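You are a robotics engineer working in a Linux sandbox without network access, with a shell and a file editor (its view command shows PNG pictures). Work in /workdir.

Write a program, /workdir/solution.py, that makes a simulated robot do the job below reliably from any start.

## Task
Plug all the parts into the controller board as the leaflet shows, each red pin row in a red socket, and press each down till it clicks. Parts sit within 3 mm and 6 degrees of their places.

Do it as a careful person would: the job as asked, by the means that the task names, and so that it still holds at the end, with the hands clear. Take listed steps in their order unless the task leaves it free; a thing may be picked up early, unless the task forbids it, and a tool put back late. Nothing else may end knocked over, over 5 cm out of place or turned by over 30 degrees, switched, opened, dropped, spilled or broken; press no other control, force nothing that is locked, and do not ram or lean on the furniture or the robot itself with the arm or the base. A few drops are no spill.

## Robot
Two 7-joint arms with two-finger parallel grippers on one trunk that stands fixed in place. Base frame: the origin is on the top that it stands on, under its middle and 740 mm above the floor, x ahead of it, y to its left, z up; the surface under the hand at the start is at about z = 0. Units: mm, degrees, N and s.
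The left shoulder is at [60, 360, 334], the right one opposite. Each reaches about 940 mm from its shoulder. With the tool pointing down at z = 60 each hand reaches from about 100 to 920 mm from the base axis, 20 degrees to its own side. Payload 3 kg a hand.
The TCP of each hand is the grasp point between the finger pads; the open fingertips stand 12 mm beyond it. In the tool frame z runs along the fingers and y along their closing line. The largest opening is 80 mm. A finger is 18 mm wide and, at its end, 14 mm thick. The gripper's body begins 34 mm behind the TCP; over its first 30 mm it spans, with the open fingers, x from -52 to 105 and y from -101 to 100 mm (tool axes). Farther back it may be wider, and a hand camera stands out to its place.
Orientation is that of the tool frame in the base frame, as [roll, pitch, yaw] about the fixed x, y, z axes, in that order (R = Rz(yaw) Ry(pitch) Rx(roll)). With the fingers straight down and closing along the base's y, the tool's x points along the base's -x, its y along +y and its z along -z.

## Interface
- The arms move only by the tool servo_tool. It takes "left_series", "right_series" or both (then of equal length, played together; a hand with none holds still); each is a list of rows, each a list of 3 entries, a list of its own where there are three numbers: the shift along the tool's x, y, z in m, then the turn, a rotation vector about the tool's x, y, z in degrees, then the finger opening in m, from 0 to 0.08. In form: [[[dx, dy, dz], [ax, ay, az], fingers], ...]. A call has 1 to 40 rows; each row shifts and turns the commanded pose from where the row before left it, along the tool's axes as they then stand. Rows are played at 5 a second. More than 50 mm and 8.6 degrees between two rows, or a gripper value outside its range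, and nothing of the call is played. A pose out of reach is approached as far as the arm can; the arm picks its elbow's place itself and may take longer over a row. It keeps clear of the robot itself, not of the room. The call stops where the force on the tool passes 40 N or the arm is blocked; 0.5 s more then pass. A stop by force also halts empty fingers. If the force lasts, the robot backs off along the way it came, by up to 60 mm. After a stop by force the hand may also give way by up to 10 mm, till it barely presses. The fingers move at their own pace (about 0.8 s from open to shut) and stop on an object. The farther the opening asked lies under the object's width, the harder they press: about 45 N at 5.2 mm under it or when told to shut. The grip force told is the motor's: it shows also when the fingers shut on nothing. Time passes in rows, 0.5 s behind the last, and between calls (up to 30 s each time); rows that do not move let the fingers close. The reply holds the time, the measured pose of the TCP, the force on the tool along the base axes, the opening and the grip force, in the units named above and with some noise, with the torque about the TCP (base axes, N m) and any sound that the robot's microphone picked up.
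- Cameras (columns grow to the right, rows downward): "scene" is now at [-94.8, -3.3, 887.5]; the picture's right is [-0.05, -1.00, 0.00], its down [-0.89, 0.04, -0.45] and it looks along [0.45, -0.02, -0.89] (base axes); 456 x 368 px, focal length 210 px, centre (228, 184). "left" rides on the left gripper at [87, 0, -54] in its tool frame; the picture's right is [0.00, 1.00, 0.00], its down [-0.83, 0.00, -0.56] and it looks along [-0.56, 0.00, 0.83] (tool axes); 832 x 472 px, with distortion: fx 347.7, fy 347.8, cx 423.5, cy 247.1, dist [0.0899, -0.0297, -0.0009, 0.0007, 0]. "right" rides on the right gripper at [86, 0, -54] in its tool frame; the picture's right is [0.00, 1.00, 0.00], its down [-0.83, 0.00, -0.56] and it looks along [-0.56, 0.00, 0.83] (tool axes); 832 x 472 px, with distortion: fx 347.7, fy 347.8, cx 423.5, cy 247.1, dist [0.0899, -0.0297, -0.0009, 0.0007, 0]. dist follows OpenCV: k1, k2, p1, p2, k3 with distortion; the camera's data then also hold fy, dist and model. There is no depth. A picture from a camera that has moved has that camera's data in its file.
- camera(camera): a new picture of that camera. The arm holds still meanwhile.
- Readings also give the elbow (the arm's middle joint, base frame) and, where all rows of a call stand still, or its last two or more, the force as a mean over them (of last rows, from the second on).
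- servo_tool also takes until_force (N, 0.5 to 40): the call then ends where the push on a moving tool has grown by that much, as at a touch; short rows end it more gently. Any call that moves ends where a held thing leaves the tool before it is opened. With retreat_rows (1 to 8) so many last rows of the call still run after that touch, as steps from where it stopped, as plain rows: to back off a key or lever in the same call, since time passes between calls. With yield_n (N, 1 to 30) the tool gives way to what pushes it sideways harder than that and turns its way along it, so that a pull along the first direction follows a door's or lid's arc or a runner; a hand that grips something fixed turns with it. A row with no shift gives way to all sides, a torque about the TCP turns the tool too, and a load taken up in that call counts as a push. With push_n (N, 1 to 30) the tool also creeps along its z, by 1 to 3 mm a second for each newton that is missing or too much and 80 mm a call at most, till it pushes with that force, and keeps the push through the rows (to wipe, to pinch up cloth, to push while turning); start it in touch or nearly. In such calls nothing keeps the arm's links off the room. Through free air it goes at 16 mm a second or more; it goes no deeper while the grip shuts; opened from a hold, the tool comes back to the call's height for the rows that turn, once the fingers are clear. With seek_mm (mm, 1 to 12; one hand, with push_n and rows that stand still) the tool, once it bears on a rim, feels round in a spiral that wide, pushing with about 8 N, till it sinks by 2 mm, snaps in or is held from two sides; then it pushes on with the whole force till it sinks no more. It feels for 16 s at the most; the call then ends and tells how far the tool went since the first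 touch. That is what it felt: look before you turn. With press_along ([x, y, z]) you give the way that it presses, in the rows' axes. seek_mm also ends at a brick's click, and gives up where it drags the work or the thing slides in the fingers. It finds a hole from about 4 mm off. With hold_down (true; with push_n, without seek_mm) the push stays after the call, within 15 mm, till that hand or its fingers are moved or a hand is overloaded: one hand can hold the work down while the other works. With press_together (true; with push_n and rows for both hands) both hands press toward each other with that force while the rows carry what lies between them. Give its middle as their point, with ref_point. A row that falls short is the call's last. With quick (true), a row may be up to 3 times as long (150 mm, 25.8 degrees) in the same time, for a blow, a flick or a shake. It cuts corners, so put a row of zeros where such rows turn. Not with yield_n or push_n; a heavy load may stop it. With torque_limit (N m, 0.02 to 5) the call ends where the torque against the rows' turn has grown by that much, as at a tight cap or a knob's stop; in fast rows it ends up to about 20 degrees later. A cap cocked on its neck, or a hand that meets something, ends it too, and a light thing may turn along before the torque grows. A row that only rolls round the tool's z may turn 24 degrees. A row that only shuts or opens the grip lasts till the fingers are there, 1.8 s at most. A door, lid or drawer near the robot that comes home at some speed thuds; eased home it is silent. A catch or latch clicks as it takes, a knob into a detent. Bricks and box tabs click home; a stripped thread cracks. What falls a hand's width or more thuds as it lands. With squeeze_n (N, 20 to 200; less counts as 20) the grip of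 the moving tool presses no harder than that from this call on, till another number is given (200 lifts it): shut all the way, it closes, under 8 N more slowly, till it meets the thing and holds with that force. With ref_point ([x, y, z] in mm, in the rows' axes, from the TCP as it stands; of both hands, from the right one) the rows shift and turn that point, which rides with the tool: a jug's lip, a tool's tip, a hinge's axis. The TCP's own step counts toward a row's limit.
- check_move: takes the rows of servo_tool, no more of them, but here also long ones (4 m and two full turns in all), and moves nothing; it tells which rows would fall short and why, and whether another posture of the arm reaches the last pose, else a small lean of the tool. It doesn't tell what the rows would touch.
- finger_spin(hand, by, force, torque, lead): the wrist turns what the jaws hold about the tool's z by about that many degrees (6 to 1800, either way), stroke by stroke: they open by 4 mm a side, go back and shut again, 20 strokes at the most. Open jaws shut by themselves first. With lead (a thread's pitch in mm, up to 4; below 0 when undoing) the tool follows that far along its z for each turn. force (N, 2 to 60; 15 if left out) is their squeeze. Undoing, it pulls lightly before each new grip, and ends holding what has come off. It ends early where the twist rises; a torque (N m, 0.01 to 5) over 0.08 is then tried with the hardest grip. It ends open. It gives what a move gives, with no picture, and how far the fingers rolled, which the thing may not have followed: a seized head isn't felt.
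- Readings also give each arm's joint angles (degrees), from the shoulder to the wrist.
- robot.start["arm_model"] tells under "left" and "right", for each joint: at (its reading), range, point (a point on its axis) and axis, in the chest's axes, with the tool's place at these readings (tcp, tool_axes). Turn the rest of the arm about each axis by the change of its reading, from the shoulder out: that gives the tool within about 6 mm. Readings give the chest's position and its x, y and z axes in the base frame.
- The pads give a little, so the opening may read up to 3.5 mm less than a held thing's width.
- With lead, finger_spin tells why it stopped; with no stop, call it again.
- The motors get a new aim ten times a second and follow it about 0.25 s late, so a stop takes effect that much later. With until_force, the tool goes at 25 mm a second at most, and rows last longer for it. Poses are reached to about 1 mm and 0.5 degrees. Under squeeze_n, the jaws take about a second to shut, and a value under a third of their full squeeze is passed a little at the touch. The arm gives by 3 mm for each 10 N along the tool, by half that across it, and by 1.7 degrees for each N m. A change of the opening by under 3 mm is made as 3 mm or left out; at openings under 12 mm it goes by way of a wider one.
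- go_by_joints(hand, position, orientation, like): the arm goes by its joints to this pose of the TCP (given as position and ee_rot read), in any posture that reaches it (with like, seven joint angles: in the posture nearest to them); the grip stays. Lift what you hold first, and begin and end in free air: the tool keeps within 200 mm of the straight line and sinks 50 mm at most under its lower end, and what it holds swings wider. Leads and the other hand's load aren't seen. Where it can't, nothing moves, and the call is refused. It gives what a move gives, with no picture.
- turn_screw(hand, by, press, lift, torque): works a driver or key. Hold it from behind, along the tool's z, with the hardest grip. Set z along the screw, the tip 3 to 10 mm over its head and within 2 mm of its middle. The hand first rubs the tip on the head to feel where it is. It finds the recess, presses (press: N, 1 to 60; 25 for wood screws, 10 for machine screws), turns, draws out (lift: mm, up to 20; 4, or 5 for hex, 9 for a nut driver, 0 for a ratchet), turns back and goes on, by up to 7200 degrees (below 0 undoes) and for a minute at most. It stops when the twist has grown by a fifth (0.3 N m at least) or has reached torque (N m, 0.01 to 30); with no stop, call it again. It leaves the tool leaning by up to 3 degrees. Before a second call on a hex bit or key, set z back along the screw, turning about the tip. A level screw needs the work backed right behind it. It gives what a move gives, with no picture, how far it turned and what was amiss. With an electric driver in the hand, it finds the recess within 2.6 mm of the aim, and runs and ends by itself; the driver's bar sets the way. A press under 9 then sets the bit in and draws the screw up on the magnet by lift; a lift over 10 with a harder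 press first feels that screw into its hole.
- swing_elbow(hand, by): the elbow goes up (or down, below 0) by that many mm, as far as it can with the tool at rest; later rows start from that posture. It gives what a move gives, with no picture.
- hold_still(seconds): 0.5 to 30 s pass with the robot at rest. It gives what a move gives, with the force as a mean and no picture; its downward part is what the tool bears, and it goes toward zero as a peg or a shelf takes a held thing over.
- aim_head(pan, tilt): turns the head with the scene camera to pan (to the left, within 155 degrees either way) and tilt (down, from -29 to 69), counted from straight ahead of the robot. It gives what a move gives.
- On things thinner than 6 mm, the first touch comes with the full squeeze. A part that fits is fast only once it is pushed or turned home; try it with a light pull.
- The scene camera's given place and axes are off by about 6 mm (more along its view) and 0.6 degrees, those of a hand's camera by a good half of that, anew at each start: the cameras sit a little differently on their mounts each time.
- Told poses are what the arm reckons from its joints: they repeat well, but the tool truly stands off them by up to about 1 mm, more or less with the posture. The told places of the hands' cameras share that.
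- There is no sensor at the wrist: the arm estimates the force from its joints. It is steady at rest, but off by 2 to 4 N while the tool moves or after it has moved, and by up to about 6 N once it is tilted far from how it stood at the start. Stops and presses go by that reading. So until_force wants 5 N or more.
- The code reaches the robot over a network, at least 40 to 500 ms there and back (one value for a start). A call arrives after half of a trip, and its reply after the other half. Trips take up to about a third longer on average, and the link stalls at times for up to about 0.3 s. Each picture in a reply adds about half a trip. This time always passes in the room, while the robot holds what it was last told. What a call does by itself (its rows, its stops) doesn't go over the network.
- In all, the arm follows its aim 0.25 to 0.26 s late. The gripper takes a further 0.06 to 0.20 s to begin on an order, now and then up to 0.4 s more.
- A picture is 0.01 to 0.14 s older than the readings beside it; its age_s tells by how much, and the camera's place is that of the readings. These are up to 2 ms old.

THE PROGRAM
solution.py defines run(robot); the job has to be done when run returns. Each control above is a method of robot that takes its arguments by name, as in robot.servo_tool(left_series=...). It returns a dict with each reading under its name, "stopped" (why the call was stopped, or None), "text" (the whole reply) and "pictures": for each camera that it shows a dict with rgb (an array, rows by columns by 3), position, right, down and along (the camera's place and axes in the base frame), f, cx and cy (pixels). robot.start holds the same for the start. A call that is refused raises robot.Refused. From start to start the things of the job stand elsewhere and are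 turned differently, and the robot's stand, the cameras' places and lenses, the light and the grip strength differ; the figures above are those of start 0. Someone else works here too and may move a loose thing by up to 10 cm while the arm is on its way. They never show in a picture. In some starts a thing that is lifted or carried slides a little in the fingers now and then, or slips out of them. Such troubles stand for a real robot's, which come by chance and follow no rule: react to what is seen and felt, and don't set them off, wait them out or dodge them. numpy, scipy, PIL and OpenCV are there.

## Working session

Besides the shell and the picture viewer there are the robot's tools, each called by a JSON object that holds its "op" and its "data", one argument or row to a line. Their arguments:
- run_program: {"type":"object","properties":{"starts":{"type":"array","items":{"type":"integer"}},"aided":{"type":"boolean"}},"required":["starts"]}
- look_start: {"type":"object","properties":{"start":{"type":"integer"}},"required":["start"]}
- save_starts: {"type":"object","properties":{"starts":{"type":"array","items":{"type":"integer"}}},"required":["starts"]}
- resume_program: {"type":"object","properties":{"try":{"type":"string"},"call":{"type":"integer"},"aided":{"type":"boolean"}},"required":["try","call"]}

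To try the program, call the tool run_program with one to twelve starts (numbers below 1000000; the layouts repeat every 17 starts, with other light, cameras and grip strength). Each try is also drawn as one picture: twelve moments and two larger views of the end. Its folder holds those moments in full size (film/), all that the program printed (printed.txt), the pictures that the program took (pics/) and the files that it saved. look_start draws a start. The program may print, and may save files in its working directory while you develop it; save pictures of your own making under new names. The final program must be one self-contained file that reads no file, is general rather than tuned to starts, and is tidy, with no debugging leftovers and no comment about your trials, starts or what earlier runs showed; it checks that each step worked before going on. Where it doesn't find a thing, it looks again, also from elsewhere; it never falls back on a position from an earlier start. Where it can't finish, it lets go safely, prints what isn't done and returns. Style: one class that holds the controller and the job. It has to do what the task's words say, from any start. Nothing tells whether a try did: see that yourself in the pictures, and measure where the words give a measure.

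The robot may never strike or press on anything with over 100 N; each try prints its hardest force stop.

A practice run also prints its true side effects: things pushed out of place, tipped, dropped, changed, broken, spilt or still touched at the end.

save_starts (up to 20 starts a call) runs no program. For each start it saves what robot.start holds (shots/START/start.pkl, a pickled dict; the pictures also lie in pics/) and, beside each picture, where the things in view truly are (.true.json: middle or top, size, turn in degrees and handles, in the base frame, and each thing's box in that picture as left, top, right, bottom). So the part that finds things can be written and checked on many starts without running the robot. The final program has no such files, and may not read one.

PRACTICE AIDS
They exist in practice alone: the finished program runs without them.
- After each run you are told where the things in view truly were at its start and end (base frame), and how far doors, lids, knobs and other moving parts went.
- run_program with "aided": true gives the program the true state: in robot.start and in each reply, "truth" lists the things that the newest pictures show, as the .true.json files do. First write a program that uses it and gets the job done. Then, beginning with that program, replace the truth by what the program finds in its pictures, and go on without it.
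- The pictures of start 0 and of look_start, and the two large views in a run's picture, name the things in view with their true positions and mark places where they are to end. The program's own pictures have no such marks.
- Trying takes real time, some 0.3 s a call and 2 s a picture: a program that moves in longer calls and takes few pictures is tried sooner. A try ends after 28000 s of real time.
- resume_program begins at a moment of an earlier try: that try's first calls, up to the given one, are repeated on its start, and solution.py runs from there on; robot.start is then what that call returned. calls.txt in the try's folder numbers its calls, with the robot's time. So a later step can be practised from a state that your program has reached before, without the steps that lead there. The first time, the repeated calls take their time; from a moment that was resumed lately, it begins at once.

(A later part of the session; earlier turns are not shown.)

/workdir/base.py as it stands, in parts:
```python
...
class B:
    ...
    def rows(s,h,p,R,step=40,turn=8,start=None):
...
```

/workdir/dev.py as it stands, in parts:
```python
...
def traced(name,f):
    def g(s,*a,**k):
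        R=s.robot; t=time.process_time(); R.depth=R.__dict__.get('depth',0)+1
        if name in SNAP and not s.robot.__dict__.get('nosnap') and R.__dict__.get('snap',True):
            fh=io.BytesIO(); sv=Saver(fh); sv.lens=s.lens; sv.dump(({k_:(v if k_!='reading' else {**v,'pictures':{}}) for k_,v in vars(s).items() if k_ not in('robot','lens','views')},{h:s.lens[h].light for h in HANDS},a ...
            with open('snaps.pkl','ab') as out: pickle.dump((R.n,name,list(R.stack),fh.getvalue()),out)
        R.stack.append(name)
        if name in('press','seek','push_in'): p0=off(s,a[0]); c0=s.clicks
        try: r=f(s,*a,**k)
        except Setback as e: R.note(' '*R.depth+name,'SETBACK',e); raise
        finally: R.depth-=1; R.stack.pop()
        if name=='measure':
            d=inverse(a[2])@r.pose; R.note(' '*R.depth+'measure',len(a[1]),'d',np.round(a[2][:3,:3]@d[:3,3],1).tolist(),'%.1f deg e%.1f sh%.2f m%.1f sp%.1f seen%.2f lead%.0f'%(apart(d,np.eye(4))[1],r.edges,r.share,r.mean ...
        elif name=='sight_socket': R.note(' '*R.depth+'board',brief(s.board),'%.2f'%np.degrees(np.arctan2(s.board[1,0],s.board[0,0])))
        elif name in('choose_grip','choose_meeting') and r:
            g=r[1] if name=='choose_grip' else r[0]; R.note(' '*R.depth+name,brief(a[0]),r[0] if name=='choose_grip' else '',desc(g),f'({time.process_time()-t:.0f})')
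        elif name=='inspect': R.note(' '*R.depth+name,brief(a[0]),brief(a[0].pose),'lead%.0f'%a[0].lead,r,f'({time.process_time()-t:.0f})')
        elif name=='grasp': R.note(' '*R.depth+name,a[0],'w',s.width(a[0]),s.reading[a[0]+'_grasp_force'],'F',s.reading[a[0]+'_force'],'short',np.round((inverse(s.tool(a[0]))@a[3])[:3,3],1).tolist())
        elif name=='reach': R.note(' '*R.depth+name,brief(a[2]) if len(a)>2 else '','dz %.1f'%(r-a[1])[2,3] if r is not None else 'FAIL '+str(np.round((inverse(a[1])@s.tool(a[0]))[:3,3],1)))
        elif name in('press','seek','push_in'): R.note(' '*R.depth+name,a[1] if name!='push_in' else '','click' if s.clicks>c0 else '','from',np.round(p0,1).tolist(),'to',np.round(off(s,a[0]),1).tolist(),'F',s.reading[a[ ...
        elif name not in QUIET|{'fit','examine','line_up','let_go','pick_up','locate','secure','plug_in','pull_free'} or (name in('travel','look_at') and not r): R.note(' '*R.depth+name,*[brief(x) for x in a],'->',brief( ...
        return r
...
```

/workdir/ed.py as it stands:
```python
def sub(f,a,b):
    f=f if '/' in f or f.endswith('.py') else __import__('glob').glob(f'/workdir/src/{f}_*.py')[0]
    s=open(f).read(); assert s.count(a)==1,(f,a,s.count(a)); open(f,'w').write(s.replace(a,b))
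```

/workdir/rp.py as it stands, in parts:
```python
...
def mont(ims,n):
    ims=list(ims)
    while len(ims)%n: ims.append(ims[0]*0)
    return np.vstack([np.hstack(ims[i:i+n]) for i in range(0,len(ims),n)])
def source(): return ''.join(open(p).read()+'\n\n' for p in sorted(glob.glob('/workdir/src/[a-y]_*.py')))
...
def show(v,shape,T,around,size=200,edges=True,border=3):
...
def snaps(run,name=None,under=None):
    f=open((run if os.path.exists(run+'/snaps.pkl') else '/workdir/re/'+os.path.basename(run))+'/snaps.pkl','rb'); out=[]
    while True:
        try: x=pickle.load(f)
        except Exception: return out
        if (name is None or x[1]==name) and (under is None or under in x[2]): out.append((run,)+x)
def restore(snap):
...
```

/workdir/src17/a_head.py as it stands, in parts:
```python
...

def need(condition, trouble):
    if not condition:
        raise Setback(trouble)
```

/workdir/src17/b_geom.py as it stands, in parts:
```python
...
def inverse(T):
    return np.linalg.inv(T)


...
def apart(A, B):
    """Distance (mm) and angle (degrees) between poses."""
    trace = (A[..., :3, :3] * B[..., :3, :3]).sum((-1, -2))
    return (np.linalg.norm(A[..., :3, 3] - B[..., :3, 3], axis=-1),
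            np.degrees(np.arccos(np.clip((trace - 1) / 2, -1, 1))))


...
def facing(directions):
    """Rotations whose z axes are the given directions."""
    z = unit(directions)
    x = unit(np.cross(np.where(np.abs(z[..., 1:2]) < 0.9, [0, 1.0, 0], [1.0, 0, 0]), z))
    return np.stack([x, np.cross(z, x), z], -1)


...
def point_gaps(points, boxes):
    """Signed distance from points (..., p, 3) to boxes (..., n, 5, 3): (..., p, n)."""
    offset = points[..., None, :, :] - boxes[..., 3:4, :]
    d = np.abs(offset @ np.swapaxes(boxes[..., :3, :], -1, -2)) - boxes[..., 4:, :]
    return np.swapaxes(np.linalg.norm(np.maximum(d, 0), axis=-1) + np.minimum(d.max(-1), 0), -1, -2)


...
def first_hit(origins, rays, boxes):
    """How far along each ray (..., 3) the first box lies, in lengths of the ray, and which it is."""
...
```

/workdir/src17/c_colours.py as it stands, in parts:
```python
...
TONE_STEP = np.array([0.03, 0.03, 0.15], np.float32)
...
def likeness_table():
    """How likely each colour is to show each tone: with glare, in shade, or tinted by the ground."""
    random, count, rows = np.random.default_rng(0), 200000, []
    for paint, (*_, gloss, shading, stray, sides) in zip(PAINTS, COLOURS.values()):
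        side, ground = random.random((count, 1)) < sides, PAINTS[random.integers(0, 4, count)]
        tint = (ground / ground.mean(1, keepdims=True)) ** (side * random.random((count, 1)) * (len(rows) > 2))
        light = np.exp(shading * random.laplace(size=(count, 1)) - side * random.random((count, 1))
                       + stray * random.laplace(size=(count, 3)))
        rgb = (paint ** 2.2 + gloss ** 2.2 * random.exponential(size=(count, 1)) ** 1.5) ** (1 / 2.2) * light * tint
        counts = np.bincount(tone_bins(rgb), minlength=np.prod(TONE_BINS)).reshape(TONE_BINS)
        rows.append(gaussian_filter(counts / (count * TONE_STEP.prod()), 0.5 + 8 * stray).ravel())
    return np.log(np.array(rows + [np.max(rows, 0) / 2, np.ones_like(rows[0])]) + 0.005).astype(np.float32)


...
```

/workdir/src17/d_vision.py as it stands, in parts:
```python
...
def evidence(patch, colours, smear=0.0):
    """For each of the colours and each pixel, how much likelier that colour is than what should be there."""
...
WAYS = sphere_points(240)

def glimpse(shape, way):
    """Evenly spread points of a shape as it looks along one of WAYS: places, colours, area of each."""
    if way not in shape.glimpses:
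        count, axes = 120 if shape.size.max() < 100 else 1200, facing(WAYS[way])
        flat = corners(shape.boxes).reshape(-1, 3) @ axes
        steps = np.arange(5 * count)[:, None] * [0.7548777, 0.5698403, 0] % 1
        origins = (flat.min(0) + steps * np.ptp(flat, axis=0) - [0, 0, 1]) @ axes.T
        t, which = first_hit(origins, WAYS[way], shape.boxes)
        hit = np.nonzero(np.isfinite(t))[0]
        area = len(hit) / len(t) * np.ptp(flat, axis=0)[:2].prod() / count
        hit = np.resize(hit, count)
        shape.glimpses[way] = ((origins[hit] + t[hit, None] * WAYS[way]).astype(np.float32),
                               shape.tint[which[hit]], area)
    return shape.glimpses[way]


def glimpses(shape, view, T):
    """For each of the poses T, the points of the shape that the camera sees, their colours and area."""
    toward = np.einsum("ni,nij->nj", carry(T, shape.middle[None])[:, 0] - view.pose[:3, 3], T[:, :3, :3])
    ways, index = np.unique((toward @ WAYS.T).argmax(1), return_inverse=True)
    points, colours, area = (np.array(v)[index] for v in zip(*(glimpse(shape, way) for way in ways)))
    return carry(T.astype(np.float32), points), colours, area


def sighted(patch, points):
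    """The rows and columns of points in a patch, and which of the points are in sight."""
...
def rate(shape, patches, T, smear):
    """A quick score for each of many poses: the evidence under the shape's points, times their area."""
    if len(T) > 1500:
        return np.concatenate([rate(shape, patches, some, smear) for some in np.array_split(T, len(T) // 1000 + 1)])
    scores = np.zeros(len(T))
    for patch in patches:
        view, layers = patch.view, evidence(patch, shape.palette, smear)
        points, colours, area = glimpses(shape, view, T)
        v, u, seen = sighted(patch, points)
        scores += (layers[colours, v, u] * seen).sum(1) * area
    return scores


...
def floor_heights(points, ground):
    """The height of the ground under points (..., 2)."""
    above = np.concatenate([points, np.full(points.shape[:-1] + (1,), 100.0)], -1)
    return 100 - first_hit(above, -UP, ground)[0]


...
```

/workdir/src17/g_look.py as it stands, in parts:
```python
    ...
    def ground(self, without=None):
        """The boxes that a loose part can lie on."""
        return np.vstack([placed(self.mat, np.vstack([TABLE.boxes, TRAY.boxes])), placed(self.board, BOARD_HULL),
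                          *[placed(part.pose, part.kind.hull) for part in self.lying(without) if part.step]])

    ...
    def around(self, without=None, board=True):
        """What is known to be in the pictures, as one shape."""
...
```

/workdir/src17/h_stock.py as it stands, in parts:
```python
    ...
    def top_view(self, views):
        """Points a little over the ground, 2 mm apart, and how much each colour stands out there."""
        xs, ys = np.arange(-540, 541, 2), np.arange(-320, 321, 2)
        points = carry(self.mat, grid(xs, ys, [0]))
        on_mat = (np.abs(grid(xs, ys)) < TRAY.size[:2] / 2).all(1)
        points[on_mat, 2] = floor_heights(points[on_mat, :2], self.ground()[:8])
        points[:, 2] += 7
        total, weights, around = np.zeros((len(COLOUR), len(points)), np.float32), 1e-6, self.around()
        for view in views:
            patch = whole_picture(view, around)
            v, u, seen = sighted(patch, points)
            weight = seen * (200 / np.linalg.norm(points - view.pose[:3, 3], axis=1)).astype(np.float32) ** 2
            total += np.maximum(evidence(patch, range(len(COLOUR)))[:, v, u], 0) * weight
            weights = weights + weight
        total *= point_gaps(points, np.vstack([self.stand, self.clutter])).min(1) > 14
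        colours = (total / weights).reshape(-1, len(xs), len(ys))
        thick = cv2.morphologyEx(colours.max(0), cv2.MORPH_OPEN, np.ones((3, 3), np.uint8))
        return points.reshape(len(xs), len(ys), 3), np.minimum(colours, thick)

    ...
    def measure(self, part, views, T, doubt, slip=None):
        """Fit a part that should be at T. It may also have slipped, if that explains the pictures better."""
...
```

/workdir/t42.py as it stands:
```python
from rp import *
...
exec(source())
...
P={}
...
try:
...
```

```bash
cd /workdir; cat ed.py t42.py lg.sh vp.py vz.py st1.py; sed -n 1,12p /tmp/p4.py; ls runs | tail -15; df -h /workdir | tail -1; free -m
```

```text
def sub(f,a,b):
    f=f if '/' in f or f.endswith('.py') else __import__('glob').glob(f'/workdir/src/{f}_*.py')[0]
    s=open(f).read(); assert s.count(a)==1,(f,a,s.count(a)); open(f,'w').write(s.replace(a,b))
from rp import *
import resource,tracemalloc,time
exec(source())
print('base',rss())
R=Replay('runs/017_start42'); s=Assembler(R); print('init',rss())
tracemalloc.start()
def wrap(o,n):
    f=getattr(o,n) if not isinstance(o,dict) else o[n]
    def g(*a,**k):
        c=tracemalloc.get_traced_memory()[0]; tracemalloc.reset_peak(); r=f(*a,**k); p=(tracemalloc.get_traced_memory()[1]-c)>>20
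        P[n]=max(P.get(n,0),p); return r
    if isinstance(o,dict): o[n]=g
    else: setattr(o,n,g)
P={}
for n in ('point_gaps','box_gaps','first_hit','rate','patch_of','evidence','solve_arm','pull','likeness_table','glimpses','grips_of','judge'): wrap(globals(),n)
try:
    V=s.get_bearings(); print('bear',rss(),tracemalloc.get_traced_memory()[0]>>20,P)
    s.take_stock(V,True); print('stock',rss(),tracemalloc.get_traced_memory()[0]>>20,P)
    s.fit(STEPS[0]); s.fit(STEPS[1])
except R.Done as e: print(e)
print('end',rss(),P)
#!/bin/bash
# lg.sh RUN a b
awk -v a=$2 -v b=$3 '$1>=a && $1<=b' runs/$1/dbg.txt | sed 's/the force on the tool changed by as much as was asked; the c/F/; s/  */ /g; s/stepper driver/drv/; s/servo_tool/st/' | cut -c1-170
from rp import *
run='runs/'+sys.argv[1]; C=calls(run); ims=[]
for n in map(int,sys.argv[2:]):
    while C[n][0]!='camera': n+=1
    im=cv2.imread(picfile(run,n,C[n][1]['camera']))[::-1,::-1].copy(); im=((im/255.)**.75*255).astype(np.uint8); cv2.putText(im,str(n),(5,20),0,.7,(0,255,255),2); ims.append(im[:,66:-66])
cv2.imwrite('/tmp/a.png',mont(ims,min(2,len(ims))))
# zoomed crops round the TCP: vz.py RUN n...
from rp import *
run='runs/'+sys.argv[1]; C=calls(run); ims=[]
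for n in map(int,sys.argv[2:]):
    while C[n][0]!='camera': n+=1
    im=cv2.imread(picfile(run,n,C[n][1]['camera']))[::-1,::-1].copy(); im=((im/255.)**.7*255).astype(np.uint8)
    im=cv2.resize(im[20:230,303:513],None,fx=2,fy=2,interpolation=cv2.INTER_CUBIC); cv2.putText(im,str(n),(5,20),0,.7,(0,255,255),2); ims.append(im)
cv2.imwrite('/tmp/a.png',mont(ims,min(3,len(ims))))
import sys,glob,re
for run in sorted(glob.glob(f'runs/{sys.argv[1]}_*')):
    L=open(run+'/dbg.txt').read().split('\n'); kind=grip=''; ev=[]
    for l in L:
        w=l.split()
        if len(w)<3: continue
        if w[2]=='FIT': kind=' '.join(w[4:6])[:9]
        if w[2] in('choose_grip','choose_meeting'):
            m=re.search(r'\[([xyz]\d+)/\d+ (a\d+) (tip\[[^]]*\])',l); grip=' '.join(m.groups()).replace(', ',',') if m else grip
        if w[2] in('press','seek'):
            m=re.search(r'to \[([^]]*)\]',l); ev.append(w[2][0]+w[3]+('*' if 'click' in l else '')+'['+m.group(1).replace(' ','')+']')
        if w[2]=='push_in':
            m=re.search(r'to \[([^]]*)\]',l)
            print(kind.ljust(9),run[-2:],w[0].rjust(4),grip.ljust(24),' '.join(ev) or 'direct'+('*' if 'click' in l else '')+m.group(1)); ev=[]
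        if w[2]=='press_home': print(kind.ljust(9),run[-2:],w[0].rjust(4),'HOME',' '.join(ev)); ev=[]
from ed import sub
import glob
def cutout(f,a,b,new):
    f=glob.glob(f'/workdir/src/{f}_*.py')[0]; s=open(f).read(); i=s.index(a); j=s.index(b,i); open(f,'w').write(s[:i]+new+s[j:])
cutout('g','    def look_at(','    # ----- getting to know','''    def look_from(self, hands, target, ways, costs):
        """A picture of a point, or None, by the cheapest of the ways: heading, downward pitch, roll, distance."""
        rot = turn("z", ways[:, 0]) @ turn("y", np.minimum(ways[:, 1], 90) - 90) @ LOOKING_DOWN @ turn("z", ways[:, 2])
        cameras, offers = pose(rot, target - rot[..., 2] * ways[:, 3:]), []
        for hand in hands:
            busy = self.held[OTHER[hand]] is not None
            q, cost = self.postures(hand, cameras @ inverse(self.mount[hand]), self.load(hand), self.scenery(), 12,
                                    self.joints(OTHER[hand]) if busy else None)
014_start40
015_start25
016_start25
017_start41
017_start42
017_start43
017_start44
017_start45
017_start46
017_start47
017_start48
017_start49
017_start50
017_start51
017_start52
/dev/vda        252G  4.5G   77G   6% /
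               total        used        free      shared  buff/cache   available
Mem:            3984         341        3474          13         395        3643
Swap:              0           0           0
```

```bash
cd /workdir; cat >> ed.py <<'E'
def cutout(f,a,b,new):
    f=__import__('glob').glob(f'/workdir/src/{f}_*.py')[0]; s=open(f).read(); i=s.index(a); j=s.index(b,i) if b else len(s); open(f,'w').write(s[:i]+new+s[j:])
E
cat > /tmp/p5.py <<'E'
from ed import *
sub('a','''def need(condition''','''def in_lots(function, rows, size):
    """A function of many rows, worked out lot by lot to spare memory."""
    return np.concatenate([function(lot) for lot in np.array_split(rows, len(rows) // size + 1)])


def need(condition''')
sub('d','''    if len(T) > 1500:
        return np.concatenate([rate(shape, patches, some, smear) for some in np.array_split(T, len(T) // 1000 + 1)])
    scores = np.zeros(len(T))
    for patch in patches:
        view, layers = patch.view, evidence(patch, shape.palette, smear)
        points, colours, area = glimpses(shape, view, T)
        v, u, seen = sighted(patch, points)
        scores += (layers[colours, v, u] * seen).sum(1) * area
    return scores
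''','''    def score(patch, poses):
        points, colours, area = glimpses(shape, patch.view, poses)
        v, u, seen = sighted(patch, points)
        return (evidence(patch, shape.palette, smear)[colours, v, u] * seen).sum(1) * area

    return in_lots(lambda poses: sum(score(patch, poses) for patch in patches), T, 150000 // point_count(shape))
''')
sub('d','''def glimpse(shape, way):''','''def point_count(shape):
    return 120 if shape.size.max() < 100 else 1200


def glimpse(shape, way):''')
sub('d','''count, axes = 120 if shape.size.max() < 100 else 1200, facing(WAYS[way])''','''count, axes = point_count(shape), facing(WAYS[way])''')
sub('d','''        t, which = first_hit(origins, WAYS[way], shape.boxes)
''','''        t, which = in_lots(lambda lot: np.stack(first_hit(lot, WAYS[way], shape.boxes), -1), origins, 700).T
''')
sub('d','shape.tint[which[hit]], area)','shape.tint[which[hit].astype(int)], area)')
sub('h','''floor_heights(points[on_mat, :2], self.ground()[:8])''','''in_lots(lambda lot: floor_heights(lot, self.ground()[:8]), points[on_mat, :2], 9000)''')
sub('h','''        total *= point_gaps(points, np.vstack([self.stand, self.clutter])).min(1) > 14
''','''        total *= in_lots(lambda lot: point_gaps(lot, np.vstack([self.stand, self.clutter])).min(1), points, 2000) > 14
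''')
sub('c','''        rows.append(gaussian_filter(counts / (count * TONE_STEP.prod()), 0.5 + 8 * stray).ravel())
    return np.log(np.array(rows + [np.max(rows, 0) / 2, np.ones_like(rows[0])]) + 0.005).astype(np.float32)''','''        rows.append(gaussian_filter(counts / (count * TONE_STEP.prod()), 0.5 + 8 * stray, output=np.float32).ravel())
    return np.log(np.array(rows + [np.max(rows, 0) / 2, np.ones_like(rows[0])]) + np.float32(0.005))''')
E
PYTHONPATH=. python3 /tmp/p5.py; export OMP_NUM_THREADS=1 OPENBLAS_NUM_THREADS=1; time python3 t42.py
```

```text
base (102, 102)
init (139, 140)
bear (374, 249) 59 {'solve_arm': 9, 'point_gaps': 10, 'box_gaps': 10, 'patch_of': 95, 'first_hit': 11, 'glimpses': 11, 'likeness_table': 55, 'evidence': 55, 'rate': 46, 'judge': 23, 'pull': 71}
stock (374, 284) 66 {'solve_arm': 9, 'point_gaps': 12, 'box_gaps': 10, 'patch_of': 95, 'first_hit': 11, 'glimpses': 11, 'likeness_table': 55, 'evidence': 63, 'rate': 46, 'judge': 23, 'pull': 71}Traceback (most recent call last):
  File "/workdir/t42.py", line 20, in <module>
    s.fit(STEPS[0]); s.fit(STEPS[1])
                     ~~~~~^^^^^^^^^^
  File "<string>", line 1999, in fit
  File "<string>", line 38, in need
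Setback: it has to be laid down where the fingers have more room

real	2m10.312s
user	2m8.467s
sys	0m1.772s
```

```bash
cd /workdir; for r in 41 42 43 44 45 46 47 48 49 50 51 52; do echo "== $r"; grep -E "SETBACK|FIT" runs/017_start$r/dbg.txt | awk '{k=$1; if($3=="FIT"){printf "%s@%d(%d) ", $4,$1,$2} else if(k!=last){$2="";gsub(/SETBACK/,"");gsub(/  +/," ");printf "[%s] ",$0; last=k}} END{print ""}'; done
```

```text
== 41
0@40(66) [97 secure it does not click home] 0@97(179) [126 choose_meeting the other hand cannot take it over] 0@132(264) [154 choose_meeting the other hand cannot take it over] 0@204(407) [249 plug_in something is in the way over its socket] 1@256(533) 2@297(612) 3@356(720) 4@397(798) 5@433(853) [553 secure it does not click home] 5@553(1049) 6@597(1115) 7@657(1218) 8@697(1294) [718 fit it has to be laid down where the fingers have more room] 8@724(1356) [784 examine it cannot be made out in the fingers] 8@792(1489) 9@852(1590) [883 choose_meeting the other hand cannot take it over] 9@890(1697) [943 examine it cannot be made out in the fingers] 9@950(1801) [1019 examine it cannot be made out in the fingers] 9@1046(1975) [1095 locate it is nowhere to be seen] 
== 42
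0@40(57) 1@101(168) [121 fit it has to be laid down where the fingers have more room] 1@127(212) 2@188(306) 3@235(362) 4@297(447) 5@349(517) [400 pull_free it sticks fast] 5@400(597) [434 pick_up it slips out of the fingers] 5@444(660) 6@492(729) [506 pick_up it has been moved] 6@506(756) 7@550(820) 8@596(902) [662 examine it cannot be made out in the fingers] 8@669(1032) [715 examine it cannot be made out in the fingers] 8@722(1120) 9@790(1235) [807 fit it has to be laid down where the fingers have more room] 9@813(1288) 10@874(1382) 11@943(1478) 12@985(1550) 13@1025(1598) 
== 43

== 44
0@40(57) 1@98(186) 2@161(303) 3@225(396) 4@276(464) 5@395(633) 6@444(718) 7@496(814) 8@537(867) 9@586(933) 10@673(1079) 11@735(1173) [757 fit it has to be laid down where the fingers have more room] 11@763(1223) 12@833(1334) 13@877(1409) [887 pick_up it has been moved] 13@887(1423) [901 pick_up it has been moved] 13@901(1448) 
== 45

== 46
0@40(65) 1@103(208) 2@144(282) 3@198(362) 4@261(461) 5@314(540) [335 grasp the fingers do not get hold of it] 5@335(593) [416 locate it is nowhere to be seen] 5@416(757) [526 locate it is nowhere to be seen] 5@566(1089) [645 locate it is nowhere to be seen] 6@645(1259) 7@698(1379) 8@738(1453) [764 examine it cannot be made out in the fingers] 8@771(1511) 9@836(1627) 10@918(1777) 11@997(1937) 12@1038(1996) 
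== 47

== 48

== 49
0@40(70) 1@103(210) 2@169(318) 3@228(435) [330 pick_up it has been moved] 3@330(680) 4@402(804) 5@480(947) 6@533(1054) 7@585(1162) 8@645(1278) [663 fit it has to be laid down where the fingers have more room] 8@669(1332) [703 hand_over it slips out of the fingers] 8@713(1418) [734 choose_meeting the other hand cannot take it over] 8@780(1568) 9@845(1719) 10@889(1792) 11@958(1914) [1000 plug_in it slips out of the fingers] 
== 50

== 51
0@40(64) 1@107(213) 2@165(313) [236 secure it does not click home] 2@236(410) [258 choose_meeting the other hand cannot take it over] 2@267(487) 3@309(545) 4@365(643) [422 travel it slips out of the fingers] 4@430(759) 
== 52
0@40(64) 1@99(201) 2@163(296) 3@208(380) 4@254(458) [299 travel it slips out of the fingers] 4@308(552) [433 locate it is nowhere to be seen] 4@433(814) [573 locate it is nowhere to be seen] 4@613(1198) [773 locate it is nowhere to be seen] 5@773(1570) 6@827(1695) 7@882(1786) 8@924(1863) [957 grasp the fingers do not get hold of it] 8@964(1942) [1008 examine it cannot be made out in the fingers] 
```

```bash
cd /workdir; ./lg.sh 017_start41 40 300
```

```text
 40 66.0 get_bearings 0 -> [view view view view view view] (19.6)
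 40 66.0 take_stock [view view view view view view] -> None (67.5)
 40 66.0 empty_hands -> None (0.0)
 40 66.0 FIT 0 drv
 48 109.7 inspect drv <[410.4, 240.6, 19.7] z[0.0, -0.02, 1.0] y-90> lead342 True (2)
 48 109.7 choose_grip drv left [y12/22 a1 tip[-2, 0, 9] sk0 c0.8] (2)
 52 117.5 measure 1 d [0.2, -0.6, 0.1] 0.4 deg e26.6 sh0.40 m0.3 sp0.0 seen0.99 lead725
 55 123.2 reach None dz 0.0
 56 124.3 grasp left w 10.8 24.4 F [2.1, -0.5, 2.7] short [0.6, 0.0, 0.3]
 57 125.9 ! st F 
 63 133.8 measure 1 d [0.3, -0.2, -0.8] 4.4 deg e37.3 sh0.56 m0.5 sp0.3 seen0.96 lead1049
 66 138.6 measure 1 d [-0.0, 0.0, 0.2] 0.5 deg e25.4 sh0.52 m-0.7 sp0.3 seen0.98 lead1282
 66 138.6 board <[332.5, 39.5, 0.6] z[-0.0, 0.0, 1.0] y-90> -90.16
 69 143.0 measure 1 d [-0.0, 1.6, 2.0] 4.8 deg e23.0 sh0.57 m-0.6 sp0.3 seen0.98 lead1535
 69 143.0 board <[332.6, 39.5, 0.4] z[-0.0, 0.0, 1.0] y-90> -90.24
 71 146.8 ! st F 
 76 152.4 press 15 from [0.4, 0.2, 8.1] to [0.5, -0.5, 8.3] F [0.1, 0.1, 3.2]
 77 156.2 ! st it sank and bears again, or is held from two sides; the comm 
 77 156.2 seek 1.5 from [0.5, -0.5, 8.3] to [1.7, 0.1, 2.2] F [-0.1, -0.5, 1.8]
 85 165.4 ! st the force on the tool passed its limit at 51 N (the readings 
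 85 165.4 press 35 from [1.7, 0.1, 2.2] to [2.6, 0.9, -0.9] F [-1.4, -0.5, 5.2]
 85 165.4 push_in from [0.4, 0.3, 8.1] to [2.6, 0.9, -0.9] F [-1.4, -0.5, 5.2]
 87 166.4 measure 1 d [-0.2, 1.1, 1.1] 1.7 deg e14.4 sh0.40 m-0.9 sp0.3 seen0.91 lead1730
 87 166.4 board <[332.9, 38.8, 0.5] z[-0.0, 0.0, 1.0] y-90> -90.30
 91 172.6 measure 1 d [-1.0, -2.9, -0.9] 1.4 deg e26.2 sh0.49 m0.1 sp0.0 seen0.96 lead334
 91 172.6 stands drv [view] -> inf (0.4)
 97 179.5 measure 2 d [-1.3, -3.8, -2.6] 1.2 deg e36.7 sh0.57 m0.1 sp0.0 seen0.97 lead296
 97 179.5 stands drv [view view] -> inf (0.7)
 97 179.5 secure SETBACK it does not click home
 97 179.5 plug_in SETBACK it does not click home
 97 179.5 fit SETBACK it does not click home
 97 179.5 empty_hands -> None (0.0)
 97 179.5 FIT 0 drv
 103 187.0 inspect drv <[352.7, 294.3, 19.5] z[0.0, 0.0, 1.0] y-0> lead249 True (2)
 103 187.0 choose_grip drv right [x9/19 a0 tip[0, 0, 10] sk0 c0.7] (17)
 109 216.8 measure 1 d [-0.0, 0.3, 0.1] 0.5 deg e18.1 sh0.58 m1.8 sp0.0 seen1.00 lead550
 112 223.2 reach None dz 0.0
 113 224.6 grasp right w 8.0 23.2 F [2.4, 1.5, 0.1] short [0.0, 0.1, 0.4]
 114 226.2 ! st F 
 117 231.5 ! st F 
 120 236.4 ! st F 
 126 244.1 measure 1 d [0.1, 0.2, -0.1] 1.0 deg e27.0 sh0.59 m0.7 sp0.4 seen0.95 lead624
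 126 244.1 choose_meeting SETBACK the other hand cannot take it over
 126 244.1 hand_over SETBACK the other hand cannot take it over
 126 244.1 fit SETBACK the other hand cannot take it over
 130 261.1 ! st F 
 132 264.8 put_down right -> None (0.2)
 132 264.8 empty_hands -> None (0.2)
 132 264.8 FIT 0 drv
 140 277.6 inspect drv <[299.8, 385.5, 9.0] z[0.47, -0.85, -0.25] y119> lead369 True (2)
 140 277.6 choose_grip drv right [y20/33 a107 tip[2, 0, 8] sk0 c0.7] (13)
 146 302.5 measure 1 d [-0.5, -0.2, 0.1] 0.7 deg e35.2 sh0.64 m2.1 sp0.0 seen0.99 lead705
 149 308.1 reach None dz 0.0
 150 309.3 grasp right w 19.9 24.2 F [0.8, 0.7, 0.5] short [0.2, 0.1, -0.1]
 154 314.0 measure 1 d [-0.2, 0.1, -0.2] 1.3 deg e36.9 sh0.58 m1.9 sp0.2 seen1.17 lead1150
 154 314.0 choose_meeting SETBACK the other hand cannot take it over
 154 314.0 hand_over SETBACK the other hand cannot take it over
 154 314.0 fit SETBACK the other hand cannot take it over
 159 331.8 ! st F 
 161 335.7 put_down right -> None (0.2)
 161 335.7 empty_hands -> None (0.2)
 172 354.5 find_kit [view view] -> True (2.9)
 182 372.7 calibrate left -> [view view view] (4.3)
 198 398.3 calibrate right -> [view view view] (4.2)
 204 407.3 get_bearings -> [view view view view view view] (16.2)
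 204 407.3 take_stock [view view view view view view] -> None (58.6)
 204 407.3 start_afresh -> None (74.8)
 204 407.3 FIT 0 drv
 211 448.4 inspect drv <[292.6, 406.7, 9.0] z[0.02, -0.97, -0.25] y92> lead287 True (2)
 211 448.4 choose_grip drv right [y20/33 a92 tip[3, 0, -4] sk0 c0.8] (3)
 216 462.8 measure 1 d [-0.2, -0.0, 0.0] 0.9 deg e39.4 sh0.78 m1.2 sp0.0 seen0.97 lead729
 219 468.5 reach None dz 0.0
 220 469.9 grasp right w 19.9 23.7 F [1.7, 0.9, -0.4] short [0.4, 0.1, -0.1]
 224 474.6 measure 1 d [0.1, -1.0, -0.6] 2.2 deg e30.9 sh0.61 m0.3 sp0.2 seen1.09 lead1167
 224 474.6 choose_meeting right [x9/21 a0 tip[0, -1, 11] sk0 c0.7] (3)
 233 492.1 measure 2 d [-0.0, 0.1, 0.0] 1.4 deg e56.5 sh0.62 m-1.2 sp0.4 seen1.01 lead1342
 233 492.1 measure 1 d [-0.0, -0.1, -0.1] 0.0 deg e27.0 sh0.61 m-0.5 sp0.3 seen0.89 lead1519
 236 498.6 reach dz 0.0
 237 500.0 grasp left w 8.0 24.0 F [-0.1, 0.0, 1.3] short [-0.3, 0.1, -0.2]
 243 506.3 measure 2 d [-0.0, -0.3, -0.4] 2.0 deg e39.9 sh0.56 m-0.5 sp0.2 seen0.88 lead1506
 243 506.3 hand_over right [drv -80 44] -> left (4.3)
 247 513.5 measure 1 d [0.1, 0.0, -0.1] 0.4 deg e34.8 sh0.60 m0.2 sp0.3 seen0.91 lead1577
 247 513.5 board <[332.7, 39.4, 0.5] z[-0.0, -0.0, 1.0] y-90> -90.39
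 248 516.9 ! st F 
 249 518.1 plug_in SETBACK something is in the way over its socket
 249 518.1 fit SETBACK something is in the way over its socket
 254 529.6 ! st F 
 256 533.4 put_down left -> None (0.6)
 256 533.4 empty_hands -> None (0.6)
 256 533.4 FIT 1 drv
 263 541.8 inspect drv <[373.3, 259.9, 25.6] z[-0.01, 0.01, 1.0] y-0> lead253 True (2)
 263 541.8 choose_grip drv right [x9/19 a1 tip[0, 0, 9] sk0 c0.7] (1)
 269 555.9 measure 1 d [0.6, 1.0, -0.1] 3.0 deg e10.8 sh0.18 m1.6 sp0.0 seen1.05 lead389
 272 561.5 reach None dz 0.0
 273 562.7 grasp right w 8.0 24.1 F [0.9, 1.3, 1.5] short [-0.3, -0.6, 0.8]
 277 567.6 measure 1 d [0.5, -0.2, 0.0] 1.5 deg e30.8 sh0.61 m0.2 sp0.2 seen0.82 lead454
 280 572.0 measure 1 d [0.0, 0.0, -0.0] 0.2 deg e28.0 sh0.59 m-0.2 sp0.2 seen0.83 lead517
 280 572.0 board <[333.2, 39.9, 0.4] z[0.0, 0.0, 1.0] y-90> -90.11
 283 576.4 measure 1 d [0.1, -0.0, 0.1] 0.2 deg e20.7 sh0.62 m-0.1 sp0.2 seen0.83 lead564
 283 576.4 board <[333.5, 40.0, 0.8] z[0.0, -0.0, 1.0] y-90> -90.08
 285 581.9 ! st F 
 290 587.6 press 15 from [0.0, 0.4, 5.3] to [-0.3, 0.7, 5.0] F [-1.6, 2.3, -0.1]
 291 604.8 seek 1.5 from [-0.3, 0.7, 5.0] to [-0.5, 0.5, 1.9] F [-3.9, -5.2, 7.1]
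 292 606.0 ! st None heard: snap
 293 606.9 press 35 click from [-0.5, 0.5, 1.9] to [-0.8, 0.6, -0.2] F [-0.8, -2.6, 2.5]
 293 606.9 push_in click from [-0.1, -0.2, 7.7] to [-0.8, 0.6, -0.2] F [-0.8, -2.6, 2.5]
 297 612.1 measure 1 d [0.2, 0.7, -0.3] 0.8 deg e15.7 sh0.56 m-0.1 sp0.0 seen1.03 lead230
 297 612.1 stands drv [view] -> 0.26 (0.3)
 297 612.1 empty_hands -> None (0.0)
 297 612.1 FIT 2 drv
```

```bash
cd /workdir; python3 st1.py 017 | sort -k1,1 -s | cut -c1-175
```

```text
blue fuse 41  782 x4 a6 tip[0,3,9]         p15[0.8,0.4,6.9] s1.5[0.4,1.0,4.0] p35[0.9,0.5,3.6]
blue fuse 41  848 y18 a3 tip[-2,0,8]       p15[0.5,0.5,4.4] p35*[0.7,0.7,1.0]
blue fuse 42  780 x4 a0 tip[0,0,10]        p15[-0.7,-0.3,5.8] s1.5[-1.2,-0.3,2.0] p35*[-0.5,-0.4,-1.6]
blue fuse 44  576 x4 a1 tip[0,0,6]         p15[0.6,0.7,3.5] p35*[0.6,0.8,-0.6]
blue fuse 46  832 y18 a4 tip[-2,0,9]       p15[0.3,0.7,3.7] p35*[0.0,0.1,-0.0]
blue fuse 49  834 y18 a1 tip[-3,0,8]       p15[0.4,0.3,4.5] p35*[0.6,0.1,-0.6]
card read 41  429 x26 a1 tip[0,2,2]        p15[0.2,0.1,5.1] s1.5*[-0.2,-0.3,-0.3]
card read 42  345 x26 a0 tip[0,1,2]        p15[-0.1,0.4,3.5] p35*[-0.2,0.4,-0.5]
card read 44  355 x26 a3 tip[0,9,2]        p15[-0.2,0.8,2.9] p35[-0.9,1.4,-0.7]
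card read 44  388 HOME p35*[-0.3,-1.4,6.3]
card read 46  310 x26 a0 tip[0,0,2]        p15[-0.1,0.7,2.9] p35*[-0.1,1.1,0.1]
card read 49  476 x26 a0 tip[0,-1,2]       p15[-0.1,-0.0,3.0] p35*[0.0,0.2,-0.7]
display   41  653 x65 a5 tip[0,-2,9]       p15[-0.1,0.4,2.6] p35*[-0.1,0.0,-0.1]
display   42  546 y26 a2 tip[-2,0,9]       p15[-0.5,0.3,1.8] p35*[-0.6,0.1,-2.0]
display   44  492 x65 a7 tip[0,-2,9]       p15[-0.6,0.0,4.7] s1.5*[-0.4,0.5,-2.2]
display   46  694 x65 a5 tip[0,-2,9]       p15[-0.1,0.2,2.7] p35*[-0.3,0.9,0.1]
display   49  581 x65 a2 tip[0,1,9]        p15[-0.5,0.7,5.6] s1.5*[0.1,0.3,0.2]
display   52  878 x65 a4 tip[0,0,9]        p15[-0.3,0.6,2.7] p35*[-0.2,0.9,-0.7]
knob      42 1068 y19 a0 tip[0,0,6]        p15[0.0,0.4,0.9] p35*[-0.1,0.6,-0.8]
knob      44  952 y19 a0 tip[0,0,5]        p15[-0.2,0.4,1.5] p35*[0.5,0.4,-0.4]
long term 42 1021 y13 a1 tip[0,0,6]        p15[0.6,0.3,4.5] p35*[0.8,0.3,0.2]
long term 44  867 y13 a0 tip[0,0,6]        p15[0.4,0.0,5.9] s1.5[0.7,0.1,3.7] p35*[-0.2,-0.6,1.7]
long term 46 1071 y13 a2 tip[0,0,6]        p15[0.6,0.4,5.9] s1.5*[-0.4,0.3,1.0]
processor 41  489 y18 a0 tip[-1,0,2]       p15[-1.2,-0.3,5.4] s1.5[-2.5,0.0,0.1] p35[-3.5,0.1,-0.4]
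processor 41  511 HOME p35[-1.7,0.6,10.1]
processor 41  531 HOME p35[-1.5,0.5,10.1]
processor 41  547 HOME p35[-1.3,-0.1,10.1]
processor 41  593 y18 a0 tip[-1,0,2]       p15[-0.6,-0.2,3.9] p35*[-1.2,0.0,-0.9]
processor 42  488 y18 a1 tip[-1,0,1]       p15[-0.5,-0.3,3.5] p35*[-1.1,-0.5,-0.3]
processor 44  440 y18 a1 tip[0,0,1]        p15[-0.0,-0.1,4.2] s1.5*[1.0,-0.1,-0.7]
processor 49  529 y18 a1 tip[-1,0,1]       p15[-0.6,0.3,4.7] s1.5[-0.2,-1.4,2.0] p35*[-0.6,-1.3,-0.0]
processor 52  823 x44 a1 tip[0,-1,2]       p15[-0.4,-0.7,4.5] s1.5[-1.6,-0.1,1.2] p35*[-1.6,-0.1,-0.1]
red fuse  41  941 x4 a1 tip[0,0,9]         p15[0.2,0.0,-5.0] p35[-0.2,0.4,-5.1]
red fuse  41 1017 x4 a6 tip[0,3,10]        p15[-1.4,-0.5,5.3] s1.5[-1.4,-1.0,1.5] p35[-2.1,-1.8,-3.2]
red fuse  42  870 y18 a3 tip[-3,0,9]       p15[0.3,0.4,4.0] p35*[-0.2,0.6,0.1]
red fuse  44  669 x4 a2 tip[0,-1,9]        p15[-1.0,0.6,4.3] p35*[-1.0,0.7,-1.0]
red fuse  46  914 x4 a1 tip[0,-1,9]        p15[0.1,-0.0,3.1] p35*[0.4,0.4,-0.3]
red fuse  49  878 x4 a0 tip[0,0,6]         p15[-0.3,0.9,5.1] s1.5*[-0.1,0.1,-0.8]
relay     41  693 x26 a1 tip[0,0,7]        p15[0.1,0.4,5.9] s1.5[0.2,0.5,2.5] p35*[0.3,0.6,0.5]
relay     42  592 y26 a0 tip[0,0,7]        p15[-0.3,0.5,5.4] s1.5[-0.4,0.4,2.8] p35*[-0.3,0.7,-0.1]
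relay     44  533 y26 a0 tip[0,0,8]        p15[-0.4,0.2,3.4] p35*[-0.1,-0.5,0.1]
relay     46  734 x26 a1 tip[0,0,9]        p15[-0.3,0.5,6.1] s1.5[-0.2,0.5,3.4] p35*[-0.6,0.6,0.7]
relay     49  641 y26 a1 tip[1,0,18]       p15[0.0,0.4,3.8] p35*[-0.3,0.3,-0.5]
relay     52  920 x26 a0 tip[0,0,7]        p15[0.2,0.1,6.4] s1.5[0.1,0.1,3.5] p35*[0.3,0.2,0.6]
short ter 42  933 x15 a2 tip[0,1,10]       p15[-0.1,-0.1,4.6] p35*[-0.2,0.4,-0.4]
short ter 42  981 x15 a0 tip[0,0,6]        p15[0.4,-0.3,5.0] s1.5[0.4,-0.5,3.6] p35*[0.8,-0.5,0.7]
short ter 44  731 x15 a8 tip[0,1,9]        p15[-0.1,0.4,4.4] p35*[-0.5,1.1,-0.1]
short ter 44  821 x15 a7 tip[0,-1,10]      p15[-0.2,0.8,4.0] p35*[-0.4,1.8,-2.1]
short ter 46  993 x15 a0 tip[0,0,9]        p15[1.0,0.6,5.6] s1.5[0.8,0.4,3.8] p35*[1.2,0.6,0.4]
short ter 46 1034 x15 a0 tip[0,0,6]        p15[0.3,0.4,4.5] p35*[0.0,0.1,0.3]
short ter 49  948 x15 a3 tip[0,2,10]       p15[-0.3,0.2,3.6] p35*[-0.0,0.2,1.2]
stepper d 41   85 y12 a1 tip[-2,0,9]       p15[0.5,-0.5,8.3] s1.5[1.7,0.1,2.2] p35[2.6,0.9,-0.9]
stepper d 41  293 x9 a1 tip[0,0,9]         p15[-0.3,0.7,5.0] s1.5[-0.5,0.5,1.9] p35*[-0.8,0.6,-0.2]
stepper d 41  352 x9 a0 tip[0,-1,11]       p15[-0.5,0.4,4.6] s1.5*[-0.1,0.5,-1.1]
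stepper d 41  393 x9 a0 tip[0,0,9]         p15[0.1,0.7,5.0] s1.5[0.3,0.8,3.1] p35*[0.3,0.9,-0.8]
stepper d 42   97 x9 a1 tip[0,1,12]        p15[0.5,0.1,3.7] p35*[1.1,0.9,-0.3]
stepper d 42  184 x9 a0 tip[0,0,11]        p15[-0.5,0.9,5.2] s1.5[-0.5,1.0,2.1] p35*[-0.6,1.3,-0.1]
stepper d 42  231 x9 a1 tip[0,1,9]         p15[-0.6,0.2,3.3] p35*[-0.8,0.7,-0.5]
stepper d 42  293 x9 a1 tip[0,1,12]        p15[0.8,0.5,3.0] p35*[0.9,0.9,-0.9]
stepper d 44   94 y12 a2 tip[2,0,12]       p15[-0.9,0.4,4.3] s1.5*[-0.8,1.1,-2.5]
stepper d 44  157 x9 a2 tip[0,1,12]        p15[-0.4,0.9,5.0] s1.5[-0.3,0.6,2.0] p35*[-0.8,0.6,-1.3]
stepper d 44  221 x9 a0 tip[0,0,11]        p15[-0.4,0.1,2.7] p35*[-0.4,-0.2,-0.4]
stepper d 44  272 x9 a0 tip[0,-1,9]        p15[-0.3,0.5,2.6] p35*[-0.4,0.9,0.4]
stepper d 46   99 x9 a0 tip[0,1,11]        p15[-0.4,0.7,5.5] s1.5*[0.7,-0.4,0.2]
stepper d 46  140 x9 a0 tip[0,-1,9]        p15[0.2,-0.2,4.3] s1.5*[0.2,-0.4,-0.6]
stepper d 46  194 x9 a1 tip[0,1,10]        p15[-0.4,0.7,4.0] p35*[-0.4,0.7,-0.1]
stepper d 46  257 x9 a3 tip[0,3,11]        p15[-0.0,0.4,3.4] p35*[-0.3,0.6,-0.7]
stepper d 49   99 x9 a3 tip[0,3,11]        p15[0.4,0.6,3.0] p35*[0.5,1.0,-0.4]
stepper d 49  165 x9 a1 tip[0,1,11]        p15[-0.2,0.6,3.2] p35*[-1.0,0.8,-0.3]
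stepper d 49  224 x9 a0 tip[0,-1,12]       p15[0.6,0.5,4.1] s1.5*[-0.0,0.7,0.8]
stepper d 49  398 x9 a0 tip[0,1,11]        p15[-0.5,0.6,3.0] p35*[-0.5,0.6,-0.6]
stepper d 51   96 y12 a12 tip[1,0,13]      p15[0.1,-0.1,4.2] s1.5*[-0.6,-0.2,0.8]
stepper d 51  161 x9 a0 tip[0,0,11]        p15[-0.3,0.4,5.1] s1.5*[0.2,0.2,0.6]
stepper d 51  210 y12 a0 tip[-1,0,9]       p15[0.9,0.6,8.0] s1.5[1.4,1.0,1.7] p35[1.9,1.3,1.1]
stepper d 51  230 HOME p35[0.4,1.3,13.7]
stepper d 51  305 x9 a1 tip[0,1,10]        p15[-0.1,0.7,3.7] p35*[-0.4,0.5,-0.2]
stepper d 51  361 x9 a0 tip[0,2,12]        p15[-0.7,1.4,5.5] s1.5*[0.5,1.5,0.3]
stepper d 52   95 y12 a3 tip[2,0,10]       p15[-0.3,0.4,6.0] s1.5*[-0.5,0.1,1.9]
stepper d 52  159 x9 a1 tip[0,2,12]        p15[0.4,0.4,3.7] p35*[0.9,1.2,0.1]
stepper d 52  204 y12 a27 tip[3,0,10]      p15[-0.3,0.5,2.4] p35*[-0.5,0.5,-0.5]
stepper d 52  250 x9 a1 tip[0,0,10]        p15[0.3,0.6,4.1] s1.5*[-0.1,0.7,-0.3]
```

```bash
cd /workdir; cat t30.py; cat > vm.py <<'E'
# vm.py RUN n... : for the measure snapshots at these calls: picture, expected pose, found pose
from rp import *
exec(source())
run='runs/'+sys.argv[1]; ns=list(map(int,sys.argv[2:])); ims=[]
for sn in snaps(run,'measure'):
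    if sn[1] in ns:
        s,a,k=restore(sn); part,views,T=a[:3]; f=s.measure(*a,**k); d=inverse(T)@f.pose
        print(sn[1],sn[3][-2:],np.round(d[:3,3],1),'%.1f deg e%.1f sh%.2f'%(apart(d,np.eye(4))[1],f.edges,f.share))
        for v in views[:2]:
            A=s.around(part); row_=[show(v,part.kind.shape,T,A,250,False,6),show(v,part.kind.shape,T,A,250,True,6),show(v,part.kind.shape,f.pose,A,250,True,6)]
            cv2.putText(row_[0],str(sn[1]),(5,20),0,.6,(0,255,255),2); ims+=row_
cv2.imwrite('/tmp/a.png',mont(ims,6))
E
export OMP_NUM_THREADS=1 OPENBLAS_NUM_THREADS=1; python3 vm.py 017_start41 63 66 69 87; ./lg.sh 017_start51 165 236
```

```text
from rp import *
exec(source())
np.set_printoptions(suppress=True,linewidth=200,precision=1)
M=pickle.load(open('mount14.pkl','rb'))
def squared(kind, grip):
    axis = grip[:3, np.abs(grip[1, :3]).argmax()]
    grip = twist([0, 0, 0, *np.cross(axis * np.sign(axis[1]), [0, 1, 0])]) @ grip
    return shift(y=-middle_of(kind, grip)[1]) @ grip
def re14(x):
    s,a,k=restore(x); s.mount=M[x[0]]; return s,a,k
def fixview(s,v):
    R=s.robot; k=v.n
    while 'left_position' not in R.C[k][2]: k-=1
    r=R.C[k][2]; v.tool=pose(Rotation.from_euler('xyz',r[v.hand+'_ee_rot'],degrees=True).as_matrix(),r[v.hand+'_position']); v.pose=v.tool@s.mount[v.hand]; return v
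if __name__=='__main__':
  ims=[]
  for t in sys.argv[1:]:
    run,n=t.split(':'); x=[x for x in snaps('runs/014_start'+run,'examine') if x[1]==int(n)][0]
    s,a,k=re14(x); h,views=a; part=s.held[h]; own=fixview(s,[v for v in views if v.hand==h][0]); tool=own.tool; kind=part.kind
    G=squared(kind,part.grip); T=tool@G; patches=cuts([own],corners(placed(T,kind.hull)),14,s.around(part))
    f=refine(kind,patches,T,((2,1,2),(2,6,2),tool[:3,:3]),part.lead); D=inverse(tool)@f.pose
    im=np.hstack([show(own,kind.shape,f.pose,s.around(part),260,e,8) for e in (False,True)])
    cv2.putText(im,f'{t} e{f.edges:.0f} s{f.share:.2f} m{f.mean:.1f}',(2,12),0,.45,(0,255,0),1); ims.append(im)
    print(t,middle_of(kind,D)-middle_of(kind,G),np.degrees(Rotation.from_matrix(D[:3,:3]@G[:3,:3].T).as_rotvec()))
  cv2.imwrite('/tmp/a.png',mont(ims,3))
63 ['fit', 'examine'] [ 0.2  0.3 -0.8] 4.4 deg e37.3 sh0.56
66 ['line_up', 'examine'] [-0.  -0.   0.2] 0.5 deg e25.4 sh0.52
69 ['line_up', 'examine'] [-1.6 -0.   2. ] 4.8 deg e23.0 sh0.57
87 ['line_up', 'examine'] [-1.1 -0.2  1.1] 1.7 deg e14.4 sh0.40
 165 313.3 measure 1 d [-0.2, 0.0, 0.9] 0.6 deg e15.5 sh0.58 m-0.1 sp0.0 seen1.04 lead252
 165 313.3 stands drv [view] -> 0.86 (0.3)
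 165 313.3 empty_hands -> None (0.0)
 165 313.3 FIT 2 drv
 173 325.8 inspect drv <[410.7, 296.0, 19.6] z[0.0, -0.01, 1.0] y-91> lead311 True (2)
 173 325.8 choose_grip drv left [y12/22 a0 tip[-1, 0, 9] sk0 c0.8] (1)
 177 332.0 measure 1 d [0.2, -0.5, -0.1] 1.0 deg e29.6 sh0.48 m0.7 sp0.0 seen1.01 lead713
 180 337.4 reach None dz 0.0
 181 338.7 grasp left w 11.0 30.9 F [3.2, -0.3, 0.9] short [-0.5, -0.2, -0.1]
 182 340.1 ! st F 
 185 344.6 ! st F 
 191 352.2 measure 1 d [0.3, -1.3, -2.1] 5.9 deg e40.6 sh0.58 m0.6 sp0.3 seen0.94 lead1070
 194 356.0 measure 1 d [-0.0, 0.0, -0.0] 0.2 deg e20.8 sh0.49 m-1.3 sp0.3 seen0.98 lead1353
 194 356.0 board <[332.3, 39.9, 0.4] z[-0.0, 0.0, 1.0] y-90> -89.86
 197 360.3 measure 1 d [-0.0, 3.2, 3.1] 4.7 deg e15.2 sh0.52 m-1.8 sp0.3 seen1.02 lead1530
 197 360.3 board <[332.8, 39.6, 0.3] z[-0.01, 0.0, 1.0] y-90> -89.80
 199 364.0 ! st F 
 205 370.5 press 15 from [0.3, 0.1, 7.9] to [0.9, 0.6, 8.0] F [0.3, -0.8, 0.9]
 206 373.5 ! st it sank and bears again, or is held from two sides; the comm 
 206 373.5 seek 1.5 from [0.9, 0.6, 8.0] to [1.4, 1.0, 1.7] F [2.6, 0.5, 0.9]
 209 376.8 ! st the force on the tool passed its limit at 40 N (the readings 
 210 377.7 press 35 from [1.4, 1.0, 1.7] to [1.9, 1.3, 1.1] F [1.4, -0.5, 0.1]
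 210 377.7 push_in from [0.3, -0.2, 8.1] to [1.9, 1.3, 1.1] F [1.4, -0.5, 0.1]
 212 378.6 measure 1 d [-0.0, 1.2, 0.7] 1.1 deg e10.4 sh0.48 m-2.5 sp0.3 seen0.93 lead1615
 212 378.6 board <[332.7, 40.0, 0.4] z[-0.0, 0.0, 1.0] y-90> -89.66
 216 384.9 measure 1 d [0.9, -0.8, 0.6] 0.4 deg e18.5 sh0.39 m-0.1 sp0.0 seen0.99 lead345
 216 384.9 stands drv [view] -> 0.57 (0.4)
 220 392.8 ! st F 
 228 401.5 press 35 from [0.5, -0.0, 13.4] to [0.4, 1.3, 13.7] F [2.1, 0.0, -1.0]
 230 404.0 press_home drv -> None (0.1)
 236 410.1 measure 2 d [2.1, -4.9, -2.1] 2.3 deg e33.8 sh0.45 m0.6 sp0.0 seen1.00 lead337
 236 410.1 stands drv [view view] -> inf (0.6)
 236 410.1 secure SETBACK it does not click home
 236 410.1 plug_in SETBACK it does not click home
 236 410.1 fit SETBACK it does not click home
 236 410.1 empty_hands -> None (0.0)
 236 410.1 FIT 2 drv
```

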